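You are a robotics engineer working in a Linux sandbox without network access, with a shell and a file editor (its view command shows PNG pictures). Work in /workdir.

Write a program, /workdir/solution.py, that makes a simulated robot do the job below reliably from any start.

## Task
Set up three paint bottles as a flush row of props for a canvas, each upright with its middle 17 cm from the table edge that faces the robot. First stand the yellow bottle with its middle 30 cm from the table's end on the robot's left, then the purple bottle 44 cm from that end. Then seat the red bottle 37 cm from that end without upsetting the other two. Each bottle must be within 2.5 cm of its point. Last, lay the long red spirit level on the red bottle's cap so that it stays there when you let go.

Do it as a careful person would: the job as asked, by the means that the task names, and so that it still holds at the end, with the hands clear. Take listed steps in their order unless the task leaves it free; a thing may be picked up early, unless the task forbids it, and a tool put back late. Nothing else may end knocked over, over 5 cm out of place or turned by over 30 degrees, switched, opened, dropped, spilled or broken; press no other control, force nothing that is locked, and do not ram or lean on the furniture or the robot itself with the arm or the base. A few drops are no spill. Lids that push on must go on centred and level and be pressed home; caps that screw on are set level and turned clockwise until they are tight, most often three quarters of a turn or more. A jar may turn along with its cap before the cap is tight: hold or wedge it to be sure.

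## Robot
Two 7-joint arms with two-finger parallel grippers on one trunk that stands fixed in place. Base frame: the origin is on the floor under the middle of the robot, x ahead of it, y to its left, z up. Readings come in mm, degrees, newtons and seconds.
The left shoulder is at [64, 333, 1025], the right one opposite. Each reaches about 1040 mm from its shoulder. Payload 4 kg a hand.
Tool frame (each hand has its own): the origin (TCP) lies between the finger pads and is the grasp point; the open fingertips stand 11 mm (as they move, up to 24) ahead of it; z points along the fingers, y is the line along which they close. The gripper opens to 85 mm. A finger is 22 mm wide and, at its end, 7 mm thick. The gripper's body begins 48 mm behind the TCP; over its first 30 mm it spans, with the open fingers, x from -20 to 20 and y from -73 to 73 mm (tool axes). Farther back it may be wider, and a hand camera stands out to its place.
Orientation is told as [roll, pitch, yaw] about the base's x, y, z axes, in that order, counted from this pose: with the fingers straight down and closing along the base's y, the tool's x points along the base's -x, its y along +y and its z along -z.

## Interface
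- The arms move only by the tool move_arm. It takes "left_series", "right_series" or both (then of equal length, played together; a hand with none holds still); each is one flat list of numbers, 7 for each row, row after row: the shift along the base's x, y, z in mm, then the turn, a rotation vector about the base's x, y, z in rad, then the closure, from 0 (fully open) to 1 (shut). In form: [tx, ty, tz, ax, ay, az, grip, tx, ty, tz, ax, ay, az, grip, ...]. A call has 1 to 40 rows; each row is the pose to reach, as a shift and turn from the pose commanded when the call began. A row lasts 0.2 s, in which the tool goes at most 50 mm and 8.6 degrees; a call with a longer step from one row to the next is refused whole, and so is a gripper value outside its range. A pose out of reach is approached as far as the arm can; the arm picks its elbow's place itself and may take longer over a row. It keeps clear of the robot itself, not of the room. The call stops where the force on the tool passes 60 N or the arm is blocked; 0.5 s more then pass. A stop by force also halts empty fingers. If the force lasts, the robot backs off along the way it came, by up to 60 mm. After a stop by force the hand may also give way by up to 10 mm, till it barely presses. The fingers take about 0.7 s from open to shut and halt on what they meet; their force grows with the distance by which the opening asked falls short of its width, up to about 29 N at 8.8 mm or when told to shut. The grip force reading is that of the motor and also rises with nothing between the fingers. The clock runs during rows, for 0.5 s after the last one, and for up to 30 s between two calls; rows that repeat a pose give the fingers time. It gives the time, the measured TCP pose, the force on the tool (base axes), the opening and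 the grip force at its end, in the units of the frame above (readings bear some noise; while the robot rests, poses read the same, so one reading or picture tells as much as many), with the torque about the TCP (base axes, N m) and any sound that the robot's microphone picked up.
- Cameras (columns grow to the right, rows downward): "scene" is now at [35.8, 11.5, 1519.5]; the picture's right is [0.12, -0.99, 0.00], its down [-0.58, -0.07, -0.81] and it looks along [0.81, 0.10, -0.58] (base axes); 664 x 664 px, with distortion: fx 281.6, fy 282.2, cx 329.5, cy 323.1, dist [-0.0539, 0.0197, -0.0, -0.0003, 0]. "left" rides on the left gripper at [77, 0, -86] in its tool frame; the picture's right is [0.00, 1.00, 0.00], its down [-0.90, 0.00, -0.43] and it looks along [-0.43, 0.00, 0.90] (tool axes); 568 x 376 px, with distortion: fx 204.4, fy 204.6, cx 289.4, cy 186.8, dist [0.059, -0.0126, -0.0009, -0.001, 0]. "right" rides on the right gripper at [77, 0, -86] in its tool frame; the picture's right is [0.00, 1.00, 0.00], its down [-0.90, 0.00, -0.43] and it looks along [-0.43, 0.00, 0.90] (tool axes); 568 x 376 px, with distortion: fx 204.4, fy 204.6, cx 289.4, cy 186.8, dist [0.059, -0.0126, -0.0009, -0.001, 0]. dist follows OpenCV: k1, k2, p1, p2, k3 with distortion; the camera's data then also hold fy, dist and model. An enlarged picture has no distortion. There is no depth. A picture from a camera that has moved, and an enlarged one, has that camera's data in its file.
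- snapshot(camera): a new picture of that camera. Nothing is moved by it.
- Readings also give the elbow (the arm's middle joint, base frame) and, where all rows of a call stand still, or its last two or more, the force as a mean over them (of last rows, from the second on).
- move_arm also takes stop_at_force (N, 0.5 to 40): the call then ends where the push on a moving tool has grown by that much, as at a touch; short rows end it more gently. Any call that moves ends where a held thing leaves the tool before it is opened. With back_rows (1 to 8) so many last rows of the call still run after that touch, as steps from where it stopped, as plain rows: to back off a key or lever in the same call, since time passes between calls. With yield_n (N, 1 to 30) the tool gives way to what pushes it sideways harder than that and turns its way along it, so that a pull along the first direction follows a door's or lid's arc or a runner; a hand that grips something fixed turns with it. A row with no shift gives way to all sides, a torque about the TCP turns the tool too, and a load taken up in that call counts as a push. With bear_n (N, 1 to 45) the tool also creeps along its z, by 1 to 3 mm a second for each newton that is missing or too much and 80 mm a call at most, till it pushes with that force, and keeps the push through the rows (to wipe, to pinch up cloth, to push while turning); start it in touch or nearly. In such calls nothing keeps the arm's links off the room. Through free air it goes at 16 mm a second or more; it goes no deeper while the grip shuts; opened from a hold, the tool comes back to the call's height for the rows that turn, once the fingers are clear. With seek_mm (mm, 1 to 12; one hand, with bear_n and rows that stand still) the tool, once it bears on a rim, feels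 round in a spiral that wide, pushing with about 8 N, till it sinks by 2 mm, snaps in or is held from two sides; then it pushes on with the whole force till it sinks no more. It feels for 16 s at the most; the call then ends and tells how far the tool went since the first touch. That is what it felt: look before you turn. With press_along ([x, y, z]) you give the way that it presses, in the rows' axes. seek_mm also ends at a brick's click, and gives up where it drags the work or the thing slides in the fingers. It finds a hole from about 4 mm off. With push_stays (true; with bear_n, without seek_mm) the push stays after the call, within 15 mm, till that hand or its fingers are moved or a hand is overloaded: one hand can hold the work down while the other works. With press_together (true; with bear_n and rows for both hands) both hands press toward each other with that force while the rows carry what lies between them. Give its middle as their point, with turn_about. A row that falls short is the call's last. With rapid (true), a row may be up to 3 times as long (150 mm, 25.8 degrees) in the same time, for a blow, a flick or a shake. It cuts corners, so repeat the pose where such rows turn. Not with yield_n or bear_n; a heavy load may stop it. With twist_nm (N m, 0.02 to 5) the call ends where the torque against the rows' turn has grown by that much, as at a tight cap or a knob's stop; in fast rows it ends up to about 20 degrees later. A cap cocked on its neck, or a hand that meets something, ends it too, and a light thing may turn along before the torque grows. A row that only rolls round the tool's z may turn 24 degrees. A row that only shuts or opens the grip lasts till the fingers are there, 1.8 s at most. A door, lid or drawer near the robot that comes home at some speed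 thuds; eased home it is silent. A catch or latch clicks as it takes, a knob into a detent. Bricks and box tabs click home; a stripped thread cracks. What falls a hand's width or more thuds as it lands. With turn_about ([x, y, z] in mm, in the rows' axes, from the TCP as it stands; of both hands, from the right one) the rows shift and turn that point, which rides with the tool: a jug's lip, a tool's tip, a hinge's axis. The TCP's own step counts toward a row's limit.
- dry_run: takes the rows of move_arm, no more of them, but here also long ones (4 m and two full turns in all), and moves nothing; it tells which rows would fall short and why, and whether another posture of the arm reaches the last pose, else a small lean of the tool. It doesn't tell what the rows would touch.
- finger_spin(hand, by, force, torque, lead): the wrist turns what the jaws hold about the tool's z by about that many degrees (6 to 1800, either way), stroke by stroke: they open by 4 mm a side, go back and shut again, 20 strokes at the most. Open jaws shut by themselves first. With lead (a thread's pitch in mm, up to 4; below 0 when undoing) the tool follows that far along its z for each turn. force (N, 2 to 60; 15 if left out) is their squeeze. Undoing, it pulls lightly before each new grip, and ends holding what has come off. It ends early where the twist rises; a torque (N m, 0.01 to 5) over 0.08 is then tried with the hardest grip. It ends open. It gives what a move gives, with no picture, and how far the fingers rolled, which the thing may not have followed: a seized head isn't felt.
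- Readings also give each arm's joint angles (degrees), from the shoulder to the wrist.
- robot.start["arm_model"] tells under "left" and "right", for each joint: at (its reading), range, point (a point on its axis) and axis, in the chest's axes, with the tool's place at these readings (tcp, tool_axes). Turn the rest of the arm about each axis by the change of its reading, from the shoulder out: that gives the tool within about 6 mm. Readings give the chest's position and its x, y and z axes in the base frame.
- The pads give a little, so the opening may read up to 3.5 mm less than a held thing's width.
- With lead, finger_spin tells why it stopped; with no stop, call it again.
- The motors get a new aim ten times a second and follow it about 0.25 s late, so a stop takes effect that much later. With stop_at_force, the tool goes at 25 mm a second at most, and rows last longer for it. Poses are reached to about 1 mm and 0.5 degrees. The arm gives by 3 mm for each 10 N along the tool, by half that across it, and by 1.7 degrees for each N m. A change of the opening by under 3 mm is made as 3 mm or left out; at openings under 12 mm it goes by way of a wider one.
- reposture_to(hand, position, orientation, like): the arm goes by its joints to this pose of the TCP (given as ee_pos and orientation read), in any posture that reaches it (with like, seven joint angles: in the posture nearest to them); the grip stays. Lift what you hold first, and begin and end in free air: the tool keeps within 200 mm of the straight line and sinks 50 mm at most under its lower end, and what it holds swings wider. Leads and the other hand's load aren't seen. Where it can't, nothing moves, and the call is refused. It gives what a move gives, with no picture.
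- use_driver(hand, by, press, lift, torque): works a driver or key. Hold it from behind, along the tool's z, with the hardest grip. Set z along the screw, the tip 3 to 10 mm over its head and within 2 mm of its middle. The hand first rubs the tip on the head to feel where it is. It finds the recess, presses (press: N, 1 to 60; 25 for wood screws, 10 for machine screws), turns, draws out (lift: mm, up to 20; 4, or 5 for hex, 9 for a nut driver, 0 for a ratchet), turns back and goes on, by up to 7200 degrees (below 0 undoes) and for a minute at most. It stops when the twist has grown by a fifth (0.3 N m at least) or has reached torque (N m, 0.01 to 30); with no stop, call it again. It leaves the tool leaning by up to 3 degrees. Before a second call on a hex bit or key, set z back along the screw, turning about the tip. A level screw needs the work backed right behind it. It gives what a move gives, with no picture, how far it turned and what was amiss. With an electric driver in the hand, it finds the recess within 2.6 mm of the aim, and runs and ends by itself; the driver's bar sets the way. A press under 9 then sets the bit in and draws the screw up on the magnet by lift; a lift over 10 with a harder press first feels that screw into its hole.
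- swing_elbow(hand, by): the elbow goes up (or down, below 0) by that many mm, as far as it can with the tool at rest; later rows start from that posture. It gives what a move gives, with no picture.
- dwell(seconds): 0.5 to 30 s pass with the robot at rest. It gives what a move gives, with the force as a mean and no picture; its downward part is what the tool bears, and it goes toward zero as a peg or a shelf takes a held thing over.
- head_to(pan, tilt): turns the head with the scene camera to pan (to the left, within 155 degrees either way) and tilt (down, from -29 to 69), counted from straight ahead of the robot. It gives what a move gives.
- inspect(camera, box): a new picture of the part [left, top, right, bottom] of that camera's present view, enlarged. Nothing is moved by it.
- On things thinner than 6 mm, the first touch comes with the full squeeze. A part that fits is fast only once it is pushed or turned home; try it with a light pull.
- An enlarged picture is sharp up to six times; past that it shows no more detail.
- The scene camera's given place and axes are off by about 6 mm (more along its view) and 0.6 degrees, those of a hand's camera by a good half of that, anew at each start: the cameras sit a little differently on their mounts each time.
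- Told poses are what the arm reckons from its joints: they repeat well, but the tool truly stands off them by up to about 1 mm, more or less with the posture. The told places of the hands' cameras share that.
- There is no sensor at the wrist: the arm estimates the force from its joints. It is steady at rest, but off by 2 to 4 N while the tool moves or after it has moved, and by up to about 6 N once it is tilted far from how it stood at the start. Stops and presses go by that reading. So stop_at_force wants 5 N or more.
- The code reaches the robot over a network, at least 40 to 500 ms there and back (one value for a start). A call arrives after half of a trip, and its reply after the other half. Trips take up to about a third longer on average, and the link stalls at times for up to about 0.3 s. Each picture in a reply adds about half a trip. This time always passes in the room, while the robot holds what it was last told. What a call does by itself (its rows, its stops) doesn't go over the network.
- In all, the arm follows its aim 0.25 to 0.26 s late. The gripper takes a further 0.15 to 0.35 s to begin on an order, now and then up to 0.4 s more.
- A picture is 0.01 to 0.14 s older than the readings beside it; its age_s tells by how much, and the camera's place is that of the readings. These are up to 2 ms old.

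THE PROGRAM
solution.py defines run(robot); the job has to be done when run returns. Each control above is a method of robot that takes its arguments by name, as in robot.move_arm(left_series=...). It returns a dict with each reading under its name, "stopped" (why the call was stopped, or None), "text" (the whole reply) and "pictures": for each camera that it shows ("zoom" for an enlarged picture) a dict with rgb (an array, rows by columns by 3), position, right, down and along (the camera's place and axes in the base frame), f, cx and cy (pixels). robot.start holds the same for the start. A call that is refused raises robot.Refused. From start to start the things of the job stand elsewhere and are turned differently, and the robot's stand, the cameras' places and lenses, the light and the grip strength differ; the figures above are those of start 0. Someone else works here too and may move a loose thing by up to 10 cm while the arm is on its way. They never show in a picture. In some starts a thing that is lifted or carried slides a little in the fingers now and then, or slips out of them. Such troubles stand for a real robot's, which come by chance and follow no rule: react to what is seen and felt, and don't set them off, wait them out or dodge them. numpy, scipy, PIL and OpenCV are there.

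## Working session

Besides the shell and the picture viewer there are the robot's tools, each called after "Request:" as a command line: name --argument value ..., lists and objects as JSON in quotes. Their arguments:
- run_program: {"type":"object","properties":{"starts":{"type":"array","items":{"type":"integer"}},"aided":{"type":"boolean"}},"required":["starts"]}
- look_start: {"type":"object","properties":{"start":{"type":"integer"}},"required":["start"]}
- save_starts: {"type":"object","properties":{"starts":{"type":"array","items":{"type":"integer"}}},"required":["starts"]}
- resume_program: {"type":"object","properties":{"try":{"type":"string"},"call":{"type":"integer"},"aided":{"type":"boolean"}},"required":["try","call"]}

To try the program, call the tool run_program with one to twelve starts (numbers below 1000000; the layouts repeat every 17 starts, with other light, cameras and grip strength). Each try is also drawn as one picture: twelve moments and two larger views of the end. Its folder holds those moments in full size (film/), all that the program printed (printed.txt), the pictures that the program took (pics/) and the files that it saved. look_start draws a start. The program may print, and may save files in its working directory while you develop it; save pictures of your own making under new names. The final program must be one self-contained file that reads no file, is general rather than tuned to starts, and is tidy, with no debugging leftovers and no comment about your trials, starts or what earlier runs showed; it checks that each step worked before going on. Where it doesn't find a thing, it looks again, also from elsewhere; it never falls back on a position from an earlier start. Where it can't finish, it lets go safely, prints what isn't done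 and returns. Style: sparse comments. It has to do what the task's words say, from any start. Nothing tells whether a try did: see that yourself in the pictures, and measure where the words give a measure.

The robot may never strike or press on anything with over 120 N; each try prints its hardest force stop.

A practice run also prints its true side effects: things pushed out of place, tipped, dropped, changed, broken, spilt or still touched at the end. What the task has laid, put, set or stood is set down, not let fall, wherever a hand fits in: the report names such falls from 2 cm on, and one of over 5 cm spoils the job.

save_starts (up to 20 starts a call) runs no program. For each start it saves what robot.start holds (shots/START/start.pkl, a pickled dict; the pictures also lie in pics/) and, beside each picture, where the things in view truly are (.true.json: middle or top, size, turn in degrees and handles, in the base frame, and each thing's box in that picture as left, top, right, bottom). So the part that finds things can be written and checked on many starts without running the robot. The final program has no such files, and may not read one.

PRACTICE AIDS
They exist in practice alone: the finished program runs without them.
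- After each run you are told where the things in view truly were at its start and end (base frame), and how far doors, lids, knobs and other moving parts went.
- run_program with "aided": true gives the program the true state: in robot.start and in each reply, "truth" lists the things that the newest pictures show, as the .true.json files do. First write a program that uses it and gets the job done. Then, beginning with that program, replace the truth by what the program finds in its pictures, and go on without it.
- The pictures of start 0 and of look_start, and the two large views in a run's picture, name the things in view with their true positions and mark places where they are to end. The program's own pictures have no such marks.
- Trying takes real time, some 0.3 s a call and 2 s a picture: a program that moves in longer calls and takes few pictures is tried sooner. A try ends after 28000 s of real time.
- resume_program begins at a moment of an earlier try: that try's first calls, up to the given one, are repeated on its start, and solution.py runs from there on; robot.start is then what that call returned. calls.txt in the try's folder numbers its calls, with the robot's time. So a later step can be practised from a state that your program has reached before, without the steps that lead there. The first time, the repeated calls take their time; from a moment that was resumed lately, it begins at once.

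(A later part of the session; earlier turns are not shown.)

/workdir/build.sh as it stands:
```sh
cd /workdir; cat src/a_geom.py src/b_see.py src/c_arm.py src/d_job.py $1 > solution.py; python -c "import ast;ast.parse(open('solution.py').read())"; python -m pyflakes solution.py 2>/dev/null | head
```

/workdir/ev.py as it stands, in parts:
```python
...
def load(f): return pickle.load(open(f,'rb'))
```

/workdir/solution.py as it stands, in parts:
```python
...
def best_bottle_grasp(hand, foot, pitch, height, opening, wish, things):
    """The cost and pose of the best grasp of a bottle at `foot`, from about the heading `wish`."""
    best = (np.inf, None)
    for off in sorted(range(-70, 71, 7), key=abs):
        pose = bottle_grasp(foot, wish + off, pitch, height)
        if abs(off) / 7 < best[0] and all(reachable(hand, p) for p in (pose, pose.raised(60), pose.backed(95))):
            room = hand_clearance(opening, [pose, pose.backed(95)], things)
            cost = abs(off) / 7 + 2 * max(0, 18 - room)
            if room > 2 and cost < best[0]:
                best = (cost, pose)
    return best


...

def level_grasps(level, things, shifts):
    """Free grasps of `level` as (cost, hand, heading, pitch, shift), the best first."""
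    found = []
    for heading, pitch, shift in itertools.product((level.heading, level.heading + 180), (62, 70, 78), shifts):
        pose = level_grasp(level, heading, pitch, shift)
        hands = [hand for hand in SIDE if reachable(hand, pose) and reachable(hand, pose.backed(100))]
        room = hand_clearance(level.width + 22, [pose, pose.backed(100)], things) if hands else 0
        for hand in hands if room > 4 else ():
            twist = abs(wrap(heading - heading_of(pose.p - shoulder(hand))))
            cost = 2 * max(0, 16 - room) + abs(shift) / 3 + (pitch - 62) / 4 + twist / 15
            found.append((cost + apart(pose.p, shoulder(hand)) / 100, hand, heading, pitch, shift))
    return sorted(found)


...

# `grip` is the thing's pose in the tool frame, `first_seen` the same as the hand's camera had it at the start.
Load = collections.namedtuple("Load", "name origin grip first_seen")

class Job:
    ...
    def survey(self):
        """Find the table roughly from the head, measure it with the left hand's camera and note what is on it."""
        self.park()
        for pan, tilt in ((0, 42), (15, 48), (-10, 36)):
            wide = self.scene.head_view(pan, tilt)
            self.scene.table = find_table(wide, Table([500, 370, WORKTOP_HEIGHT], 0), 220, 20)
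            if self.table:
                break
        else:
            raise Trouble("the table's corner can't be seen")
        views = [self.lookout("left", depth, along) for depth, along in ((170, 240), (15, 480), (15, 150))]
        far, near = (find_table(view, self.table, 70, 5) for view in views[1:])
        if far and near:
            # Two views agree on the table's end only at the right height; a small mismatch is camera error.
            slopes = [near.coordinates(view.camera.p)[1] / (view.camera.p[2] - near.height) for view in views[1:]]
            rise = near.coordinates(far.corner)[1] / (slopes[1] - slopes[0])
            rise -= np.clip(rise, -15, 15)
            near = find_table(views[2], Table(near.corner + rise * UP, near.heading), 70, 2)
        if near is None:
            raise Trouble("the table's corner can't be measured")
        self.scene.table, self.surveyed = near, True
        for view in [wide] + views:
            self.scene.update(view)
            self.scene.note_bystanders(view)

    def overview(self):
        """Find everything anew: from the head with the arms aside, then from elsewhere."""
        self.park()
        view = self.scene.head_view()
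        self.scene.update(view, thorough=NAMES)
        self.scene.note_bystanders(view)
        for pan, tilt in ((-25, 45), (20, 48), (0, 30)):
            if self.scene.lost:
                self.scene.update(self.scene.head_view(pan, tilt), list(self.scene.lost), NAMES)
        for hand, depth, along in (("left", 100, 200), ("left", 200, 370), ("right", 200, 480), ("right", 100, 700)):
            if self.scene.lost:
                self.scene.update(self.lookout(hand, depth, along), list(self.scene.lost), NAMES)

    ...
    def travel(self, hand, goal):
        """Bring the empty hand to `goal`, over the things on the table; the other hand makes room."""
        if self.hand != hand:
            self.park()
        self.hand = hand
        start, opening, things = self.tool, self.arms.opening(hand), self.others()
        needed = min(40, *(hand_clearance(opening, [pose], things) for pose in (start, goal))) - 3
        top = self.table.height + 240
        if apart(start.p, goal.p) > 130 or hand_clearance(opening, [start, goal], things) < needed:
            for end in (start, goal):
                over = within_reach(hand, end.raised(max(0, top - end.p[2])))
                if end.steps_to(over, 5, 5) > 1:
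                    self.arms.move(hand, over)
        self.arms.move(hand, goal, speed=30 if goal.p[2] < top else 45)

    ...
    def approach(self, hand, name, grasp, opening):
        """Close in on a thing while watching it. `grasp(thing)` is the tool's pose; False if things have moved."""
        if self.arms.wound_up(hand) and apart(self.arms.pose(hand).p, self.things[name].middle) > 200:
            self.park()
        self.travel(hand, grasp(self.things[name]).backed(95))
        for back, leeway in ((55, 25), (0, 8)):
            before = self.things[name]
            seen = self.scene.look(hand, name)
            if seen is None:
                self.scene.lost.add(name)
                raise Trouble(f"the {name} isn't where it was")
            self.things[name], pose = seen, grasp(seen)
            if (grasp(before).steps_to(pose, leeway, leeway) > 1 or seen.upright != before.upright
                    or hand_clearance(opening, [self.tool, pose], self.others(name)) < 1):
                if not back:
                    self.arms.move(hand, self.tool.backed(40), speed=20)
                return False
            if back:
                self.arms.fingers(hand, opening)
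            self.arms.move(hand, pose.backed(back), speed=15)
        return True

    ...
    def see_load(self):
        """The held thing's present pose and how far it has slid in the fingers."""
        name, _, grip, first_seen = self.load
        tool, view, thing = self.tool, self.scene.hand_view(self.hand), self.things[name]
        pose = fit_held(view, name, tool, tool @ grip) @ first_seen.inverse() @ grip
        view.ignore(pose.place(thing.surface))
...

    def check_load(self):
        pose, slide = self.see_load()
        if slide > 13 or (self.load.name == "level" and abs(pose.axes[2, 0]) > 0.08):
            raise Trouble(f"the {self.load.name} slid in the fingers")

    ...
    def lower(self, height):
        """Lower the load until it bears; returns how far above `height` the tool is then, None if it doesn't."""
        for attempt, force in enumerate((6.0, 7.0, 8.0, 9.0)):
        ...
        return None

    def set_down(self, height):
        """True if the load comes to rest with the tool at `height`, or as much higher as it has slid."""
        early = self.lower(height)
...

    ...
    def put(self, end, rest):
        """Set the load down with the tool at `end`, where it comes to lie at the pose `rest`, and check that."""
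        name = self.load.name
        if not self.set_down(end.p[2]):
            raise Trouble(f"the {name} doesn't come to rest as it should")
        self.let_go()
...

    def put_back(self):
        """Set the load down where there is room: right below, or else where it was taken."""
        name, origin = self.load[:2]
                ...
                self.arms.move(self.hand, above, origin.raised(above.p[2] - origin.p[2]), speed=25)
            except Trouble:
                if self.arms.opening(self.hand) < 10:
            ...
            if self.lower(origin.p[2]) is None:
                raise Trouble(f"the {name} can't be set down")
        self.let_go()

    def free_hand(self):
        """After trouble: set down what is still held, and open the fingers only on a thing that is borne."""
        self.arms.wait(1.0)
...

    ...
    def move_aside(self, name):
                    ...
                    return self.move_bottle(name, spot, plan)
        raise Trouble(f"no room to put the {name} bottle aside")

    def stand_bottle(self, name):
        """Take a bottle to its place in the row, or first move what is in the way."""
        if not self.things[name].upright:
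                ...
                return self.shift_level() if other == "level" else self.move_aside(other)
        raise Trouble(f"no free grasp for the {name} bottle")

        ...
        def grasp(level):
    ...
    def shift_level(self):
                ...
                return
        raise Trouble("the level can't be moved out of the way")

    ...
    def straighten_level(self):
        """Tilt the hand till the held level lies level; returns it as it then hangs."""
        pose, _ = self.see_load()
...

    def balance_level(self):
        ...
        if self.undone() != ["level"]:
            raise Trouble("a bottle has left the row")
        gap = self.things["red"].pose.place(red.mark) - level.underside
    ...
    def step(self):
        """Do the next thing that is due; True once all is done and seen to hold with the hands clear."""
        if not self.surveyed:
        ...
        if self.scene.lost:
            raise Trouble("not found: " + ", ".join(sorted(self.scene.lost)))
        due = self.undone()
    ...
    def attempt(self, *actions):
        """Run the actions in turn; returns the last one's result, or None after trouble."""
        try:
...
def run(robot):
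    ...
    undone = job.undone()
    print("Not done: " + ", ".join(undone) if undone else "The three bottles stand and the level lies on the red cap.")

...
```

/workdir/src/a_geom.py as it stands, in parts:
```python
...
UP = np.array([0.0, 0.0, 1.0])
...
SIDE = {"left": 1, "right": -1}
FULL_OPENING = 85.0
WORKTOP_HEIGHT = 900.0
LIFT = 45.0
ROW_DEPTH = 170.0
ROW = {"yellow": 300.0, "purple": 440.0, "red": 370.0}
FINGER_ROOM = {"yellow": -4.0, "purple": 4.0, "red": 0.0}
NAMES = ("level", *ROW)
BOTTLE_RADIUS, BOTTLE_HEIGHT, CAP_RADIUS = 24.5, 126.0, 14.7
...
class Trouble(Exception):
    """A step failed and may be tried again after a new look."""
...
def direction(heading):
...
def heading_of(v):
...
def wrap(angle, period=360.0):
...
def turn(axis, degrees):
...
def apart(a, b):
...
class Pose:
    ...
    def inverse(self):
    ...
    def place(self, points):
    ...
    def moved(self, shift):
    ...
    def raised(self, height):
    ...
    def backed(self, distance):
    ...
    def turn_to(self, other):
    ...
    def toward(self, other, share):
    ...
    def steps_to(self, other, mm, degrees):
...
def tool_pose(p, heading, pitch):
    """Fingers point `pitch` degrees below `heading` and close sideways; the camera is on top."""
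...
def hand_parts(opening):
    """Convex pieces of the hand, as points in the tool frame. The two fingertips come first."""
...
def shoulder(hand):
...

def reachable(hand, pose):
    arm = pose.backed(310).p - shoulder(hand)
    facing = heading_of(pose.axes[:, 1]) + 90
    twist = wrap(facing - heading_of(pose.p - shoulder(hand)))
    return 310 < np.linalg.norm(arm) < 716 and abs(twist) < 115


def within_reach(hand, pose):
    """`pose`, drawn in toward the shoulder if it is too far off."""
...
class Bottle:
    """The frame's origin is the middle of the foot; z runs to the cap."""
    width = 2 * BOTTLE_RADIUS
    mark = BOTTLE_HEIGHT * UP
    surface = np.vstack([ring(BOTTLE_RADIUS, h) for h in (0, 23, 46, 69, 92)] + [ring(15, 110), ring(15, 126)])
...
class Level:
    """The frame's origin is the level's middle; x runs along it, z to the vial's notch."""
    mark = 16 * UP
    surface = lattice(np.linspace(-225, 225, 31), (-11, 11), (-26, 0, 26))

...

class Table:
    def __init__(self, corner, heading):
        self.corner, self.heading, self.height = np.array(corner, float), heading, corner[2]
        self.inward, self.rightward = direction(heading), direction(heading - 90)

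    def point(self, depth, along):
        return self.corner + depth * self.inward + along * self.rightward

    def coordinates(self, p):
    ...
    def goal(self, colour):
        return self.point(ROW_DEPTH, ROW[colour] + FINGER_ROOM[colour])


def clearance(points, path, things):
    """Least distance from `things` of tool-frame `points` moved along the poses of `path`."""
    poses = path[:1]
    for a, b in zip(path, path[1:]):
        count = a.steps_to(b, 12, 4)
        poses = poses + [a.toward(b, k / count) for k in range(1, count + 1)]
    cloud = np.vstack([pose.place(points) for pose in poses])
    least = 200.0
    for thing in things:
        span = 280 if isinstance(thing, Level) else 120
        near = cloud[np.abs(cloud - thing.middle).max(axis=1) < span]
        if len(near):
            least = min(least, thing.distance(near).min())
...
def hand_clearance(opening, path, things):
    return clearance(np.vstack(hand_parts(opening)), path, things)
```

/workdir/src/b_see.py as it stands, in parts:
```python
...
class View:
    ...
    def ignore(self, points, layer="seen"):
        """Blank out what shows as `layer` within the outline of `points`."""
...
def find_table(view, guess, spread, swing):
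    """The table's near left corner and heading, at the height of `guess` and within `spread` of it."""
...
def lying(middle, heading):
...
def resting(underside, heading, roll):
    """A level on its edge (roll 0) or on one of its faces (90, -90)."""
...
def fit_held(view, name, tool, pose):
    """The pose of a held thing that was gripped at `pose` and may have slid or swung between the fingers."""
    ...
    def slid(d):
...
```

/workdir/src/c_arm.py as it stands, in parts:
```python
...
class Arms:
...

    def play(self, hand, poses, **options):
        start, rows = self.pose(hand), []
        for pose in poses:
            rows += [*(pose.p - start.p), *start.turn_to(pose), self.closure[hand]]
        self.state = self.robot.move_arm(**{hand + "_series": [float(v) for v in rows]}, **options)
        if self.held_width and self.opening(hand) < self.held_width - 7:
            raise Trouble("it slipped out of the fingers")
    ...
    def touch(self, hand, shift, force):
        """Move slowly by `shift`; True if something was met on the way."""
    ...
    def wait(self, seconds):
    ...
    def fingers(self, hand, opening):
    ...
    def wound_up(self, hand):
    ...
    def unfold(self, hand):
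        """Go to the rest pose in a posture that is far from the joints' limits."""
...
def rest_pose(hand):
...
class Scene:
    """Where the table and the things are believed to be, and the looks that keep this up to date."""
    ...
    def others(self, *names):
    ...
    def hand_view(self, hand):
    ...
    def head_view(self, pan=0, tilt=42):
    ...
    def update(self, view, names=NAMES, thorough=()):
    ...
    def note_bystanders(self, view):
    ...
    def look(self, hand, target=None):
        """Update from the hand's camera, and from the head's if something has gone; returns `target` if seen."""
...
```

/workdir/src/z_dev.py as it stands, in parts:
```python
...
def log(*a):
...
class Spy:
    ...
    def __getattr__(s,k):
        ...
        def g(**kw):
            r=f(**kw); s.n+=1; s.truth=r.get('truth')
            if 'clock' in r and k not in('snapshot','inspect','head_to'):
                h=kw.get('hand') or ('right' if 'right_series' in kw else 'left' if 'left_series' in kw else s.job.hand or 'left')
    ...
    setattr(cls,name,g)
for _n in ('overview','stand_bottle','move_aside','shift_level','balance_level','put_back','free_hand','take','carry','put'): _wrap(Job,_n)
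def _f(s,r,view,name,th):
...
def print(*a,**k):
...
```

Request:
run_program --starts '[0]' --aided true

```text
start 0: the program ran to its end; ended at 8 s after 5 calls; force stops 0; side effects: none; picture: runs/010_start0/film.png
truly, at the start (base frame, mm): yellow paint bottle middle [754.0, 270.0, 961.0], turned -90.0 degrees; island front edge top [655.0, -310.0, 900.0], turned -90.0 degrees; violet paint bottle middle [709.0, -87.0, 961.0], turned -67.0 degrees; red paint bottle middle [927.0, -4.0, 961.0], turned 61.0 degrees; spirit level middle [592.0, 114.0, 926.0], turned 99.0 degrees; lid middle [927.0, -4.0, 1018.0], turned 61.0 degrees; lid middle [709.0, -87.0, 1018.0], turned -67.0 degrees
truly, at the end (base frame, mm): yellow paint bottle middle [754.0, 270.0, 961.0], turned -90.0 degrees; island front edge top [655.0, -310.0, 900.0], turned -90.0 degrees; violet paint bottle middle [709.0, -87.0, 961.0], turned -67.0 degrees; red paint bottle middle [927.0, -4.0, 961.0], turned 61.0 degrees; spirit level middle [592.0, 114.0, 926.0], turned 99.0 degrees; lid middle [927.0, -4.0, 1018.0], turned 61.0 degrees
 row is in reach': '', 'truth': [{'name': 'yellow paint bottle', 'centre': [754.0, 270.0, 961.0], 'size': [49.0, 49.0, 123.0], 'yaw': -90.0, 'tilt': 0, 'foot_top_z': [900.0, 1023.0]}, {'name': 'island front edge', 'top': [655.0, -310.0, 900.0], 'size': [1360.0, 220.0], 'yaw': -90.0}, {'name': 'violet paint bottle', 'centre': [709.0, -87.0, 961.0], 'size': [49.0, 49.0, 123.0], 'yaw': -67.0, 'tilt': 0, 'foot_top_z': [900.0, 1023.0]}, {'name': 'red paint bottle', 'centre': [927.0, -4.0, 961.0], 'size': [49.0, 49.0, 123.0], 'yaw': 61.0, 'tilt': 0, 'foot_top_z': [900.0, 1023.0]}, {'name': 'spirit level', 'centre': [592.0, 114.0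, 926.0], 'size': [450.0, 22.0, 52.0], 'yaw': 99.0, 'tilt': 0, 'foot_top_z': [900.0, 952.0]}, {'name': 'lid', 'centre': [927.0, -4.0, 1018.0], 'size': [30.0, 30.0, 16.0], 'yaw': 61.0, 'tilt': 0, 'foot_top_z': [1010.0, 1026.0]}]}
{'stopped': None, 'text': 'every row is in reach', 'every row is in reach': '', 'truth': [{'name': 'yellow paint bottle', 'centre': [754.0, 270.0, 961.0], 'size': [49.0, 49.0, 123.0], 'yaw': -90.0, 'tilt': 0, 'foot_top_z': [900.0, 1023.0]}, {'name': 'island front edge', 'top': [655.0, -310.0, 900.0], 'size': [1360.0, 220.0], 'yaw': -90.0}, {'name': 'violet paint bottle', 'centre': [709.0, -87.0, 961.0], 'size': [49.0, 49.0, 123.0], 'yaw': -67.0, 'tilt': 0, 'foot_top_z': [900.0, 1023.0]}, {'name': 'red paint bottle', 'centre': [927.0, -4.0, 961.0], 'size': [49.0, 49.0, 123.0], 'yaw': 61.0, 'tilt': 0, 'foot_top_z': [900.0, 1023.0]}, {'name': 'spirit level', 'centre': [592.0, 114.0, 926.0], 'size': [450.0, 22.0, 52.0], 'yaw': 99.0, 'tilt': 0, 'foot_top_z': [900.0, 952.0]}, {'name': 'lid', 'centre': [927.0, -4.0, 1018.0], 'size': [30.0, 30.0, 16.0], 'yaw': 61.0, 'tilt': 0, 'foot_top_z': [1010.0, 1026.0]}]}
{'at': [25.28, 5.38, -8.89, 71.95, 0.96, 102.64, 146.24], 'range': [[-175.0, 175.0], [-126.0, 126.0], [-175.0, 175.0], [2.0, 145.0], [-175.0, 175.0], [-117.0, 117.0], [-175.0, 175.0]], 'point': [[60.0, -330.0, -128.4], [62.3, -334.9, 0.0], [82.9, -332.2, 209.5], [97.1, -318.5, 419.0], [262.2, -199.7, 465.0], [347.8, -141.9, 488.4], [348.1, -141.9, 320.9]], 'axis': [[0.0, 0.0, 1.0], [-0.427, 0.9043, 0.0], [-0.0848, -0.04, -0.9956], [-0.561, 0.8277, 0.0145], [-0.8092, -0.5446, -0.2205], [-0.558, 0.8299, -0.0018], [-0.0024, 0.0006, 1.0]], 'slides': [False, False, False, False, False, False, False], 'tcp': [348.5, -141.9, 178.9], 'tool_axes': [[-1.0, -0.0027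, -0.0024], [-0.0027, 1.0, -0.0006], [0.0024, -0.0006, -1.0]]}
```

```bash
cd /workdir && cut -c1-520 runs/010_start0/printed.txt | sed "s/'truth.*//" | head -4
```

```text
{'stopped': None, 'text': 'every row is in reach', 'every row is in reach': '', 
{'stopped': None, 'text': 'right hand would fall short: row 2, 3 (row 2: joint 4 at its end (1 is at the shoulder); short by 339.0 mm and 0.0 degrees; another posture of the arm reaches the last pose)', 'right hand would fall short': 'row 2, 3 (row 2: joint 4 at its end (1 is at the shoulder); short by 339.0 mm and 0.0 degrees; another posture of the arm reaches the last pose)', 
{'stopped': None, 'text': 'every row is in reach', 'every row is in reach': '', 
{'stopped': None, 'text': 'every row is in reach', 'every row is in reach': '', 
```

```bash
cd /workdir && cp -r src src_009 && python - <<'EOF'
def sub(path, a, b):
    s=open(path).read(); assert s.count(a)==1,(path,a,s.count(a)); open(path,'w').write(s.replace(a,b))
g='src/a_geom.py'
sub(g,'''def reachable(hand, pose):
    arm = pose.backed(310).p - shoulder(hand)
    facing = heading_of(pose.axes[:, 1]) + 90
    twist = wrap(facing - heading_of(pose.p - shoulder(hand)))
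    return 310 < np.linalg.norm(arm) < 716 and abs(twist) < 115
''','''def facing(pose):
    return heading_of(pose.axes[:, 1]) + 90


def twist(hand, pose):
    return abs(wrap(facing(pose) - heading_of(pose.p - shoulder(hand))))


def reachable(hand, pose, slack=0):
    return 310 - slack < np.linalg.norm(pose.backed(310).p - shoulder(hand)) < 716 + slack
''')
sub(g,'''    width = 2 * BOTTLE_RADIUS
''','''    width, span = 2 * BOTTLE_RADIUS, 120
''')
sub(g,'''    mark = 16 * UP
''','''    mark, span = 16 * UP, 280
''')
sub(g,'''class Table:
    def __init__(self, corner, heading):
        self.corner, self.heading, self.height = np.array(corner, float), heading, corner[2]
        self.inward, self.rightward = direction(heading), direction(heading - 90)
''','''class Table:
    span = np.inf

    def __init__(self, corner, heading):
        self.corner, self.heading, self.height = np.array(corner, float), heading, corner[2]
        self.inward, self.rightward = direction(heading), direction(heading - 90)
        self.middle = self.goal("red")
''')
sub(g,'''        return self.point(ROW_DEPTH, ROW[colour] + FINGER_ROOM[colour])
''','''        return self.point(ROW_DEPTH, ROW[colour] + FINGER_ROOM[colour])

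    def distance(self, points):
        return points[:, 2] - self.height
''')
sub(g,'''    poses = path[:1]
    for a, b in zip(path, path[1:]):
        count = a.steps_to(b, 12, 4)
        poses = poses + [a.toward(b, k / count) for k in range(1, count + 1)]
    cloud = np.vstack([pose.place(points) for pose in poses])
    least = 200.0
    for thing in things:
        span = 280 if isinstance(thing, Level) else 120
        near = cloud[np.abs(cloud - thing.middle).max(axis=1) < span]
''','''    cloud = np.vstack([pose.place(points) for pose in subdivide(path, 12, 4)])
    least = 200.0
    for thing in things:
        near = cloud[np.abs(cloud - thing.middle).max(axis=1) < thing.span]
''')
sub(g,'''def clearance(points, path, things):''','''def subdivide(path, mm, degrees):
    poses = path[:1]
    for a, b in zip(path, path[1:]):
        count = a.steps_to(b, mm, degrees)
        poses += [a.toward(b, k / count) for k in range(1, count + 1)]
    return poses


def clearance(points, path, things):''')
sub(g,'''    return clearance(np.vstack(hand_parts(opening)), path, things)
''','''    return clearance(np.vstack(hand_parts(opening)), path, things)


def loaded_hand(thing, grip):
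    """Tool-frame points of the hand and of `thing`, held at the pose `grip`."""
    return np.vstack(hand_parts(thing.width) + [grip.place(thing.surface)])


def route(hand, start, end, lifts, points, things, slack=0):
    """The lowest free way for `points` from the tool pose `start` to one of `lifts` above `end`, or None."""
    best = (0, None)
    for lift in lifts:
        over = end.raised(lift)
        first = within_reach(hand, start.raised(max(0, over.p[2] - start.p[2])))
        ends = min(clearance(points, [pose], things) for pose in (start, over))
        for detour in [[]] + [[over.moved(100 * direction(facing(end) + a))] for a in (0, 180, 40, -40)]:
            path = [start, first, *detour, over]
            if ends > 0 and all(reachable(hand, pose, slack) for pose in path[1:]):
                room = clearance(points, path, things)
                if room > np.clip(ends - 2, 8, 14):
                    return path[1:]
                if room > max(best[0], min(ends - 2, 6) - slack / 4):
                    best = (room, path[1:])
    return best[1]
''')
c='src/c_arm.py'
sub(c,'''    def play(self, hand, poses, **options):
        start, rows = self.pose(hand), []
        for pose in poses:
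            rows += [*(pose.p - start.p), *start.turn_to(pose), self.closure[hand]]
        self.state = self.robot.move_arm(**{hand + "_series": [float(v) for v in rows]}, **options)
''','''    def series(self, hand, poses):
        start = self.pose(hand)
        rows = [[*(pose.p - start.p), *start.turn_to(pose), self.closure[hand]] for pose in poses]
        return {hand + "_series": np.ravel(rows).tolist()}

    def can_follow(self, hand, path):
        poses = subdivide([self.pose(hand), *path], 400, 30)[1:]
        return len(poses) <= 40 and "fall short" not in self.robot.dry_run(**self.series(hand, poses))["text"]

    def play(self, hand, poses, **options):
        self.state = self.robot.move_arm(**self.series(hand, poses), **options)
''')
EOF
cat > src/d_job.py <<'EOF'


BOTTLE_LIFTS = (LIFT, 70, 100, 145)
LEVEL_SHIFTS = (0, 12, -12, 24, -24, 36, -36)
AWKWARD = 45

# One pick and place: the tool's poses at both ends and the heights at which the thing may be carried.
Move = collections.namedtuple("Move", "hand pick end lifts")

# `grip` is the thing's pose in the tool frame, `first_seen` the same as the hand's camera had it at the start.
Load = collections.namedtuple("Load", "name origin grip first_seen")


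def approach_opening(thing):
    return thing.width + 22 if isinstance(thing, Level) or not thing.upright else FULL_OPENING


def can_carry(move, thing, things):
    points = loaded_hand(thing, move.pick.inverse() @ thing.pose)
    return route(move.hand, move.pick.raised(move.lifts[0]), move.end, move.lifts, points, things) is not None


def bottle_grasp(foot, heading, pitch, height):
    return tool_pose(foot + height * UP - 10 * direction(heading), heading, pitch)


def best_bottle_grasp(hand, foot, pitch, height, opening, wish, margin, things):
    """The cost and pose of the best grasp of a bottle at `foot`, from about the heading `wish`."""
    best = (np.inf, None)
    for off in sorted(range(-70, 71, 7), key=abs):
        pose = bottle_grasp(foot, wish + off, pitch, height)
        if abs(off) / 7 < best[0] and all(reachable(hand, p) for p in (pose, pose.raised(60), pose.backed(95))):
            room = hand_clearance(opening, [pose, pose.backed(95)], things)
            cost = abs(off) / 7 + 2 * max(0, margin - room)
            if room > 2 and cost < best[0]:
                best = (cost, pose)
    return best


def lying_grasps(bottle, things):
    """Free grasps of a fallen bottle from above, as (hand, pose); those that suit it standing come first."""
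    for lean, roll in itertools.product((30, 15, 42, 0, -15, -30, -45), (0, 18, -18)):
        pose = bottle.pose @ bottle_grasp(np.zeros(3), roll, lean, 62)
        path = [pose, pose.backed(95)]
        hands = [hand for hand in SIDE if all(reachable(hand, p) for p in path + [pose.raised(LIFT)])]
        if hands and hand_clearance(approach_opening(bottle), path, things) > 2:
            yield from ((hand, pose) for hand in hands)


def level_grasps(level, things, shifts):
    """Free grasps of `level` as (cost, hand, pose), the best first."""
    found = []
    for heading, pitch, shift in itertools.product((level.heading, level.heading + 180), (62, 70, 78), shifts):
        pose = tool_pose(level.underside + shift * direction(heading) + (35 if level.upright else 27) * UP, heading, pitch)
        path = [pose, pose.backed(95)]
        hands = [hand for hand in SIDE if twist(hand, pose) < 115 and all(reachable(hand, p) for p in path)]
        room = hand_clearance(approach_opening(level), path, things) if hands else 0
        for hand in hands if room > 4 else ():
            cost = 2 * max(0, 16 - room) + abs(shift) / 3 + (pitch - 62) / 4 + twist(hand, pose) / 15
            found.append((cost + apart(pose.p, shoulder(hand)) / 100, hand, pose))
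    return sorted(found, key=lambda grasp: grasp[0])


def level_move(level, hand, pick, underside, heading, lifts, things):
    """The move that lays `level` at `underside` with the hand facing `heading`, or None if it isn't free."""
    spin = turn(UP, heading - facing(pick))
    end = Pose(underside + spin @ (pick.p - level.underside), spin @ pick.axes)
    move, way_out = Move(hand, pick, end, lifts), [end, end.backed(95)]
    if (twist(hand, end) < 115 and all(reachable(hand, pose) for pose in way_out)
            and hand_clearance(level.width + 7, way_out, things) > 4 and can_carry(move, level, things)):
        return move
    return None


class Job:
    def __init__(self, robot):
        self.robot, self.arms = robot, Arms(robot)
        self.scene = Scene(robot, self.arms)
        self.things, self.others = self.scene.things, self.scene.others
        self.hand, self.load, self.surveyed, self.level_shifts = None, None, False, 0

    @property
    def table(self):
        return self.scene.table

    @property
    def tool(self):
        return self.arms.pose(self.hand)

    @property
    def row(self):
        return [Bottle(Pose(self.table.goal(name))) for name in ROW]

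    # Looking round

    def lookout(self, hand, depth, along):
        height, pitch = (300, 65) if depth < 100 else (260, 50)
        pose = tool_pose(self.table.point(depth, along) + height * UP, self.table.heading, pitch)
        self.travel(hand, within_reach(hand, pose))
        return self.scene.hand_view(hand)

    def survey(self):
        """Find the table roughly from the head, measure it with the left hand's camera and note what is on it."""
        self.park()
        for pan, tilt in ((0, 42), (15, 48), (-10, 36)):
            wide = self.scene.head_view(pan, tilt)
            rough = find_table(wide, Table([500, 370, WORKTOP_HEIGHT], 0), 220, 20)
            if rough:
                break
        else:
            raise Trouble("the table's corner can't be seen")
        self.scene.table = rough
        views = [self.lookout("left", depth, along) for depth, along in ((170, 240), (15, 480), (15, 150))]
        far, near = (find_table(view, rough, 70, 5) for view in views[1:])
        if far and near:
            # Two views agree on the table's end only at the right height; a small mismatch is camera error.
            slopes = [near.coordinates(view.camera.p)[1] / (view.camera.p[2] - near.height) for view in views[1:]]
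            rise = near.coordinates(far.corner)[1] / (slopes[1] - slopes[0])
            rise -= np.clip(rise, -15, 15)
            near = find_table(views[2], Table(near.corner + rise * UP, near.heading), 70, 2)
        if near is None:
            raise Trouble("the table's corner can't be measured")
        self.scene.table, self.surveyed = near, True
        for view in [wide] + views:
            self.scene.update(view)
            self.scene.note_bystanders(view)

    def overview(self):
        """Find everything anew: from the head with the arms aside, then from elsewhere."""
        self.park()
        view = self.scene.head_view()
        self.scene.update(view, thorough=NAMES)
        self.scene.note_bystanders(view)
        for pan, tilt in ((-25, 45), (20, 48), (0, 30)):
            if self.scene.lost:
                self.scene.update(self.scene.head_view(pan, tilt), list(self.scene.lost), NAMES)
        for hand, depth, along in (("left", 100, 200), ("left", 200, 370), ("right", 200, 480), ("right", 100, 700)):
            if self.scene.lost:
                self.scene.update(self.lookout(hand, depth, along), list(self.scene.lost), NAMES)

    # Moving the hands

    def overhead(self, hand, pose):
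        return within_reach(hand, pose.raised(max(0, self.table.height + 240 - pose.p[2])))

    def travel(self, hand, goal):
        """Bring the empty hand to `goal`, over the things on the table; the other hand makes room."""
        if self.hand != hand:
            self.park()
        self.hand = hand
        start, opening, things = self.tool, self.arms.opening(hand), self.others()
        needed = min(40, *(hand_clearance(opening, [pose], things) for pose in (start, goal))) - 3
        if apart(start.p, goal.p) > 130 or hand_clearance(opening, [start, goal], things) < needed:
            for end in (start, goal):
                if end.steps_to(self.overhead(hand, end), 5, 5) > 1:
                    self.arms.move(hand, self.overhead(hand, end))
        self.arms.move(hand, goal, speed=30 if goal.p[2] < self.table.height + 240 else 45)

    def park(self):
        if self.hand:
            self.travel(self.hand, rest_pose(self.hand))
            self.arms.unfold(self.hand)
        self.hand = None

    def approach(self, name, move):
        """Close in on a thing while watching it; False if things have moved and a new plan is needed."""
        hand, pose, opening = move.hand, move.pick, approach_opening(self.things[name])
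        if self.arms.wound_up(hand) and apart(self.arms.pose(hand).p, pose.p) > 200:
            self.park()
        self.travel(hand, pose.backed(95))
        for back, leeway in ((55, 25), (0, 8)):
            before, planned = self.things[name], pose
            seen = self.scene.look(hand, name)
            if seen is None:
                self.scene.lost.add(name)
                raise Trouble(f"the {name} isn't where it was")
            self.things[name], pose = seen, carried_along(planned, before, seen)
            if (planned.steps_to(pose, leeway, leeway) > 1 or seen.upright != before.upright
                    or hand_clearance(opening, [self.tool, pose], self.others(name)) < 1):
                if not back:
                    self.arms.move(hand, self.tool.backed(40), speed=20)
                return False
            if back:
                self.arms.fingers(hand, opening)
            self.arms.move(hand, pose.backed(back), speed=15)
        return True

    def take(self, name):
        thing = self.things[name]
        self.arms.grip(self.hand, thing.width)
        grip = self.tool.inverse() @ thing.pose
        grip.p[1] -= (self.tool.inverse().place(thing.middle))[1]
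        seen = fit_held(self.scene.hand_view(self.hand), name, self.tool, self.tool @ grip)
        self.load = Load(name, self.tool, grip, self.tool.inverse() @ seen)

    def see_load(self):
        """The held thing's present pose and how far it has slid in the fingers."""
        name, _, grip, first_seen = self.load
        tool, view, thing = self.tool, self.scene.hand_view(self.hand), self.things[name]
        pose = fit_held(view, name, tool, tool @ grip) @ first_seen.inverse() @ grip
        view.ignore(pose.place(thing.surface))
        self.scene.update(view, [other for other in NAMES if other != name])
        return pose, np.linalg.norm(pose.place(thing.mark) - (tool @ grip).place(thing.mark))

    def check_load(self):
        pose, slide = self.see_load()
        if slide > 13 or (self.load.name == "level" and abs(pose.axes[2, 0]) > 0.08):
            raise Trouble(f"the {self.load.name} slid in the fingers")

    def fetch(self, name, move):
        """Take a thing to above the end of `move`, no higher than is needed; False if a new plan is needed."""
        if not self.approach(name, move):
            return False
        self.take(name)
        self.arms.move(self.hand, self.tool.raised(move.lifts[0]), speed=20)
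        self.check_load()
        points = loaded_hand(self.things[name], self.load.grip)
        path = route(self.hand, self.tool, move.end, move.lifts, points, self.others(name), slack=10)
        if path is None:
            raise Trouble(f"no free way to carry the {name}")
        if path[0].p[2] > self.tool.p[2] + 10:
            self.arms.move(self.hand, path[0], speed=25)
            self.check_load()
        self.arms.move(self.hand, *path[1:], speed=25)
        return True

    def transfer(self, name, move):
        rest = move.end @ move.pick.inverse() @ self.things[name].pose
        if self.fetch(name, move):
            self.check_load()
            self.put(move.end, rest)

    def lower(self, height):
        """Lower the load until it bears; returns how far above `height` the tool is then, None if it doesn't."""
        for attempt, force in enumerate((6.0, 7.0, 8.0, 9.0)):
            before = self.tool.p[2]
            if not self.arms.touch(self.hand, (height - 14 - before) * UP, force):
                return None
            early = self.tool.p[2] - height
            if early < 4 or (attempt and before - self.tool.p[2] < 2):
                return early
        return None

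    def set_down(self, height):
        """True if the load comes to rest with the tool at `height`, or as much higher as it has slid."""
        early = self.lower(height)
        return early is not None and (early < 14 or early < self.see_load()[1] + 12)

    def let_go(self):
        name, pose = self.load.name, self.tool
        thing, things = self.things[name], self.others(name)
        self.arms.fingers(self.hand, thing.width + 7)
        self.things[name], self.load = type(thing)(pose @ self.load.grip, 10.0), None
        way_out = [pose, pose.backed(95)]
        for extra in (24, 16):
            if hand_clearance(thing.width + extra, way_out, things + [self.table]) > 8:
                self.arms.fingers(self.hand, min(FULL_OPENING, thing.width + extra))
                break
        self.arms.move(self.hand, way_out[-1], speed=15)

    def put(self, end, rest):
        """Set the load down with the tool at `end`, where it comes to lie at the pose `rest`, and check that."""
        name = self.load.name
        if not self.set_down(end.p[2]):
            raise Trouble(f"the {name} doesn't come to rest as it should")
        self.let_go()
        self.things[name].pose = rest
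        self.arms.wait(1.0)
        if self.scene.look(self.hand, name) is None:
            self.scene.lost.add(name)

    def put_back(self):
        """Set the load down where there is room: right below, or else where it was taken."""
        name, origin, grip, _ = self.load
        way_down = [self.tool, self.tool.raised(origin.p[2] - self.tool.p[2])]
        room = clearance(loaded_hand(self.things[name], grip), way_down, self.others(name))
        if room < 2 or not self.set_down(origin.p[2]):
            above = self.tool.raised(20)
            try:
                self.arms.move(self.hand, above, origin.raised(above.p[2] - origin.p[2]), speed=25)
            except Trouble:
                if self.arms.opening(self.hand) < 10:
                    raise
            if self.lower(origin.p[2]) is None:
                raise Trouble(f"the {name} can't be set down")
        self.let_go()

    def free_hand(self):
        """After trouble: set down what is still held, and open the fingers only on a thing that is borne."""
        self.arms.wait(1.0)
        filled = self.hand and self.arms.closure[self.hand] == 1 and self.arms.opening(self.hand) > 10
        self.arms.held_width = self.arms.opening(self.hand) if filled else None
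        if self.load:
            name = self.load.name
            if filled:
                self.put_back()
            self.scene.lost.add(name)
        elif filled:
            self.arms.fingers(self.hand, self.arms.opening(self.hand) + 16)
        self.load = None

    # Bottles

    def plan_bottle(self, name, goal, things):
        """The best move that takes a standing bottle to `goal`, or None."""
        if any(thing.distance(goal + Bottle.surface).min() < 8 for thing in things):
            return None
        foot, best = self.things[name].pose.p, (np.inf, None)
        for height, pitch, hand in itertools.product((60, 68, 76, 84), range(44, 9, -4), SIDE):
            cost = apart(foot, shoulder(hand)) / 25 - 3 * (hand == self.hand) + (44 - pitch) / 4 + (height - 60) / 2
            if cost >= best[0]:
                continue
            radial = [heading_of(p - shoulder(hand)) for p in (foot, goal)]
            pick = best_bottle_grasp(hand, foot, pitch, height, FULL_OPENING, radial[0], 18, things)
            if cost + pick[0] >= best[0]:
                continue
            wish = self.table.heading + 7 * round((radial[1] - self.table.heading) / 14)
            put = best_bottle_grasp(hand, goal, pitch, height, Bottle.width + 7, wish, 12, things)
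            if cost + pick[0] + put[0] < best[0]:
                best = (cost + pick[0] + put[0], Move(hand, pick[1], put[1], BOTTLE_LIFTS))
        return best[1]

    def free_spots(self, name, room):
        """Places on the table's front strip with `room` around them, the nearest to the bottle first."""
        spots = [self.table.point(*at) for at in itertools.product((70, 170, 270), range(130, 640, 80))]
        spots = [p for p in spots if all(thing.distance(p[None] + 30 * UP)[0] > room for thing in self.others(name))]
        return sorted(spots, key=lambda p: apart(p, self.things[name].middle))

    def move_aside(self, name):
        for spot in self.free_spots(name, 80):
            if all(apart(spot, bottle.middle) > 105 for bottle in self.row):
                move = self.plan_bottle(name, spot, self.others(name))
                if move and apart(spot, self.things[name].middle) > 40:
                    return self.transfer(name, move)
        raise Trouble(f"no room to put the {name} bottle aside")

    def raise_bottle(self, name):
        """Stand a fallen bottle up; failing that, lay it nearer and turned so that the next grasp can."""
        self.park()
        bottle, things = self.things[name], self.others(name) + [self.table]
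        grasps, spots = list(lying_grasps(bottle, things)), self.free_spots(name, 65)
        standing = [Pose(spot, turn(UP, self.table.heading + a)) for spot in spots[:8] for a in (0, 30, -30, 60, -60)]
        turned = [Bottle(lying(spot + BOTTLE_RADIUS * UP, self.table.heading + a))
                  for spot in spots for a in (90, -90, 60, -60) if self.table.coordinates(spot)[0] < 200]
        for rests in (standing, [new.pose for new in turned if can_be_raised(new, things)]):
            for (hand, pick), rest in itertools.product(grasps, rests):
                end = rest @ bottle.pose.inverse() @ pick
                move, way_out = Move(hand, pick, end, BOTTLE_LIFTS), [end, end.backed(95)]
                way = [self.overhead(hand, pick.backed(95)), pick.backed(95), pick, pick.raised(LIFT), end.raised(LIFT)]
                if (all(reachable(hand, pose) for pose in way_out) and twist(hand, end) < 115
                        and hand_clearance(Bottle.width + 7, way_out, things) > 4
                        and can_carry(move, bottle, things) and self.arms.can_follow(hand, way + way_out)):
                    return self.transfer(name, move)
        raise Trouble(f"the fallen {name} bottle can't be taken")

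    def stand_bottle(self, name):
        """Take a bottle to its place in the row, or first move what is in the way."""
        goal = self.table.goal(name)
        move = self.plan_bottle(name, goal, self.others(name))
        if move:
            return self.transfer(name, move)
        for other in NAMES:
            if other != name and self.plan_bottle(name, goal, self.others(name, other)):
                return self.shift_level() if other == "level" else self.move_aside(other)
        raise Trouble(f"no free grasp for the {name} bottle")

    # Level

    def plan_balance(self, level, cap, things):
        """The cost and the move that lay `level` across the row, with its middle on `cap`."""
        for cost, hand, pick in level_grasps(level, things, LEVEL_SHIFTS):
            for off in (0, 10, 20, 30, 40):
                move = level_move(level, hand, pick, cap, self.table.heading - SIDE[hand] * off, (LIFT,), things)
                if move:
                    return cost, move
        return np.inf, None

    def is_handy(self, level):
        """Whether `level` lies clear of the row and will be easy to take once the row stands."""
        things = self.row + self.others(*NAMES)
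        return (clearance(level.surface, [level.pose], things) > 15
                and self.plan_balance(level, self.table.goal("red") + Bottle.mark, things)[0] < AWKWARD)

    def plan_shift(self):
        """A move that lays the level in a handy place near the table's front edge, or None."""
        level, things = self.things["level"], self.others("level")
        along = self.table.coordinates(level.middle)[1]
        grasps = level_grasps(level, things, LEVEL_SHIFTS + (70, -70, 110, -110, 150, -150))[:10]
        places = [(self.table.heading + 90, depth, a) for a in (np.clip(along, 250, 600), 370, 280, 480) for depth in (55, 40)]
        places += [(level.heading, 60, along + a) for a in (0, -50, 50, -100, 100, -170, 170) if 100 < along + a < 650]
        for heading, depth, along in places:
            underside = self.table.point(depth, along)
            new = Level(resting(underside, heading, 0 if level.upright else 90))
            if (apart(underside, level.middle) > 15 and clearance(new.surface, [new.pose], things) > 15
                    and self.is_handy(new)):
                for _, hand, pick in grasps:
                    lifts = (15, BOTTLE_HEIGHT + LIFT) if apart(pick.p, level.middle) < 50 else (2,)
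                    put = facing(pick) + wrap(heading - facing(pick), 180)
                    move = level_move(level, hand, pick, underside, put, lifts, things)
                    if move:
                        return move
        return None

    def shift_level(self, move=None):
        move = move or self.plan_shift()
        if move is None:
            raise Trouble("the level can't be moved out of the way")
        self.level_shifts += 1
        self.transfer("level", move)

    def straighten_level(self):
        """Tilt the hand till the held level lies level; returns it as it then hangs."""
        pose, _ = self.see_load()
        swing = np.degrees(np.arcsin(pose.axes[2, 0])) * np.sign(pose.axes[:, 0] @ self.tool.axes[:, 2])
        if abs(swing) > 4:
            self.arms.move(self.hand, Pose(self.tool.p, turn(self.tool.axes[:, 1], -swing) @ self.tool.axes), speed=12)
            pose, _ = self.see_load()
        return Level(pose)

    def balance_level(self):
        _, move = self.plan_balance(self.things["level"], self.things["red"].pose.place(Bottle.mark), self.others("level"))
        if move is None:
            self.shift_level()
        elif self.fetch("level", move):
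            level = self.straighten_level()
            if self.undone() != ["level"]:
                raise Trouble("a bottle has left the row")
            gap = self.things["red"].pose.place(Bottle.mark) - level.underside
            end = self.tool.moved(gap)
            self.arms.move(self.hand, end.raised(-gap[2]), speed=12)
            self.put(end, level.pose.moved(gap))

    # The order of work

    def is_placed(self, name, tolerance):
        bottle = self.things[name]
        return name not in self.scene.lost and bottle.upright and apart(bottle.middle, self.table.goal(name)) < tolerance

    def level_is_up(self):
        return "level" not in self.scene.lost and self.things["level"].middle[2] > self.table.height + 100

    def undone(self):
        if any(name not in self.things for name in NAMES):
            return [*ROW, "level"]
        tolerance = 20 if self.level_is_up() else 12
        return [name for name in ROW if not self.is_placed(name, tolerance)] + ["level"] * (not self.level_is_up())

    def step(self):
        """Do the next thing that is due; True once all is done and seen to hold with the hands clear."""
        if not self.surveyed:
            self.survey()
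        if self.scene.lost:
            self.overview()
        if self.scene.lost:
            raise Trouble("not found: " + ", ".join(sorted(self.scene.lost)))
        due, fallen = self.undone(), [name for name in ROW if not self.things[name].upright]
        if not due:
            self.overview()
            return not self.undone()
        if due[0] == "level":
            self.balance_level()
        elif self.level_is_up():
            self.shift_level()
        elif fallen:
            self.raise_bottle(fallen[0])
        elif self.level_shifts < 3 and not self.is_handy(self.things["level"]) and (move := self.plan_shift()):
            self.shift_level(move)
        else:
            self.stand_bottle(due[0])
        return False

    def attempt(self, *actions):
        """Run the actions in turn; returns the last one's result, or None after trouble."""
        try:
            return [action() for action in actions][-1] or False
        except (Trouble, self.robot.Refused) as trouble:
            print("Trouble:", trouble)
            return None

    def recover(self):
        self.free_hand()
        if self.surveyed:
            self.overview()

    def do(self):
        for hand in SIDE:
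            self.attempt(lambda: self.arms.unfold(hand))
        results = [False]
        while not results[-1] and len(results) < 45 and results.count(None) < 14:
            results.append(self.attempt(*[self.recover] * (results[-1] is None), self.step))
        if not results[-1]:
            self.attempt(self.free_hand, self.park)


def run(robot):
    job = Job(robot)
    job.do()
    undone = job.undone()
    print("Not done: " + ", ".join(undone) if undone else "The three bottles stand and the level lies on the red cap.")
EOF
python - <<'EOF'
def sub(path, a, b):
    s=open(path).read(); assert s.count(a)==1,(path,a,s.count(a)); open(path,'w').write(s.replace(a,b))
d='/workdir/src/d_job.py'
sub(d,'''def can_carry(move, thing, things):''','''def carried_along(pose, before, after):
    """The grasp `pose` of the thing `before`, slid and turned on the table to suit it as `after`."""
    if isinstance(after, Level):
        spin = wrap(after.heading - before.heading, 180)
    else:
        spin = 0 if after.upright else heading_of(after.pose.axes[:, 2]) - heading_of(before.pose.axes[:, 2])
    middle = before.middle + (after.middle - before.middle) * [1, 1, 0]
    return Pose(middle, turn(UP, spin)) @ pose.moved(-before.middle)


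def can_carry(move, thing, things):''')
sub(d,'''def level_grasps(level, things, shifts):''','''def can_be_raised(bottle, things):
    """Whether a bottle that lies like this is clear of `things` and has a grasp to stand it up by."""
    _, pose = next(lying_grasps(bottle, things), (None, None))
    return (pose is not None and pose.axes[:, 2] @ bottle.pose.axes[:, 2] < -0.2
            and clearance(bottle.surface, [bottle.pose.raised(30)], things) > 20)


def level_grasps(level, things, shifts):''')
sub('/workdir/src/z_dev.py',"'put_back','free_hand','take','carry','put')","'put_back','free_hand','take','raise_bottle','put')")
sub('/workdir/src/z_dev.py',"if 'clock' in r and k not in('snapshot','inspect','head_to'):","if k=='dry_run': log(s.n,k,r['text'][:200]); return r\n            if 'clock' in r and k not in('snapshot','inspect','head_to'):")
EOF
python --version; sh build.sh src/z_dev.py; grep -h TABLE runs/009*/log.txt runs/008*/log.txt | cut -c1-330 | head -3
```

```text
Python 3.13.15
TABLE [530.9, 423.0, 900.0] -0.2 [[2.4, -1.8, -3.2]] {'level': [592.4, 114.5, 926.0], 'yellow': [755.6, 271.2, 962.0], 'purple': [710.1, -86.1, 962.0], 'red': [926.9, -3.2, 962.0], 'bystander 4': [859.0, -280.6, 962.0], 'bystander 5': [945.0, -269.2, 962.0], 'bystander 6': [1095.5, 367.1, 962.0], 'bystander 7': [922.7, 373.4, 96
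TABLE [529.8, 420.3, 900.0] -0.2 [[2.6, 2.2, -1.0]] {'level': [560.9, -44.8, 926.0], 'yellow': [675.8, 269.3, 962.0], 'purple': [657.5, -175.2, 962.0], 'red': [873.0, -7.4, 962.0], 'bystander 4': [772.1, -269.1, 962.0], 'bystander 5': [993.4, 373.5, 962.0], 'bystander 6': [842.3, 371.4, 962.0], 'bystander 7': [1068.1, 381.2, 962
TABLE [531.7, 374.0, 900.0] -0.1 [[-0.6, 1.4, -1.0]] {'level': [555.3, -0.0, 926.0], 'yellow': [666.5, 221.6, 962.0], 'purple': [624.2, -239.6, 962.0], 'red': [862.9, 25.7, 962.0], 'bystander 4': [763.3, -316.6, 962.0], 'bystander 5': [987.4, 329.0, 962.0], 'bystander 6': [832.6, 324.5, 962.0]}
```

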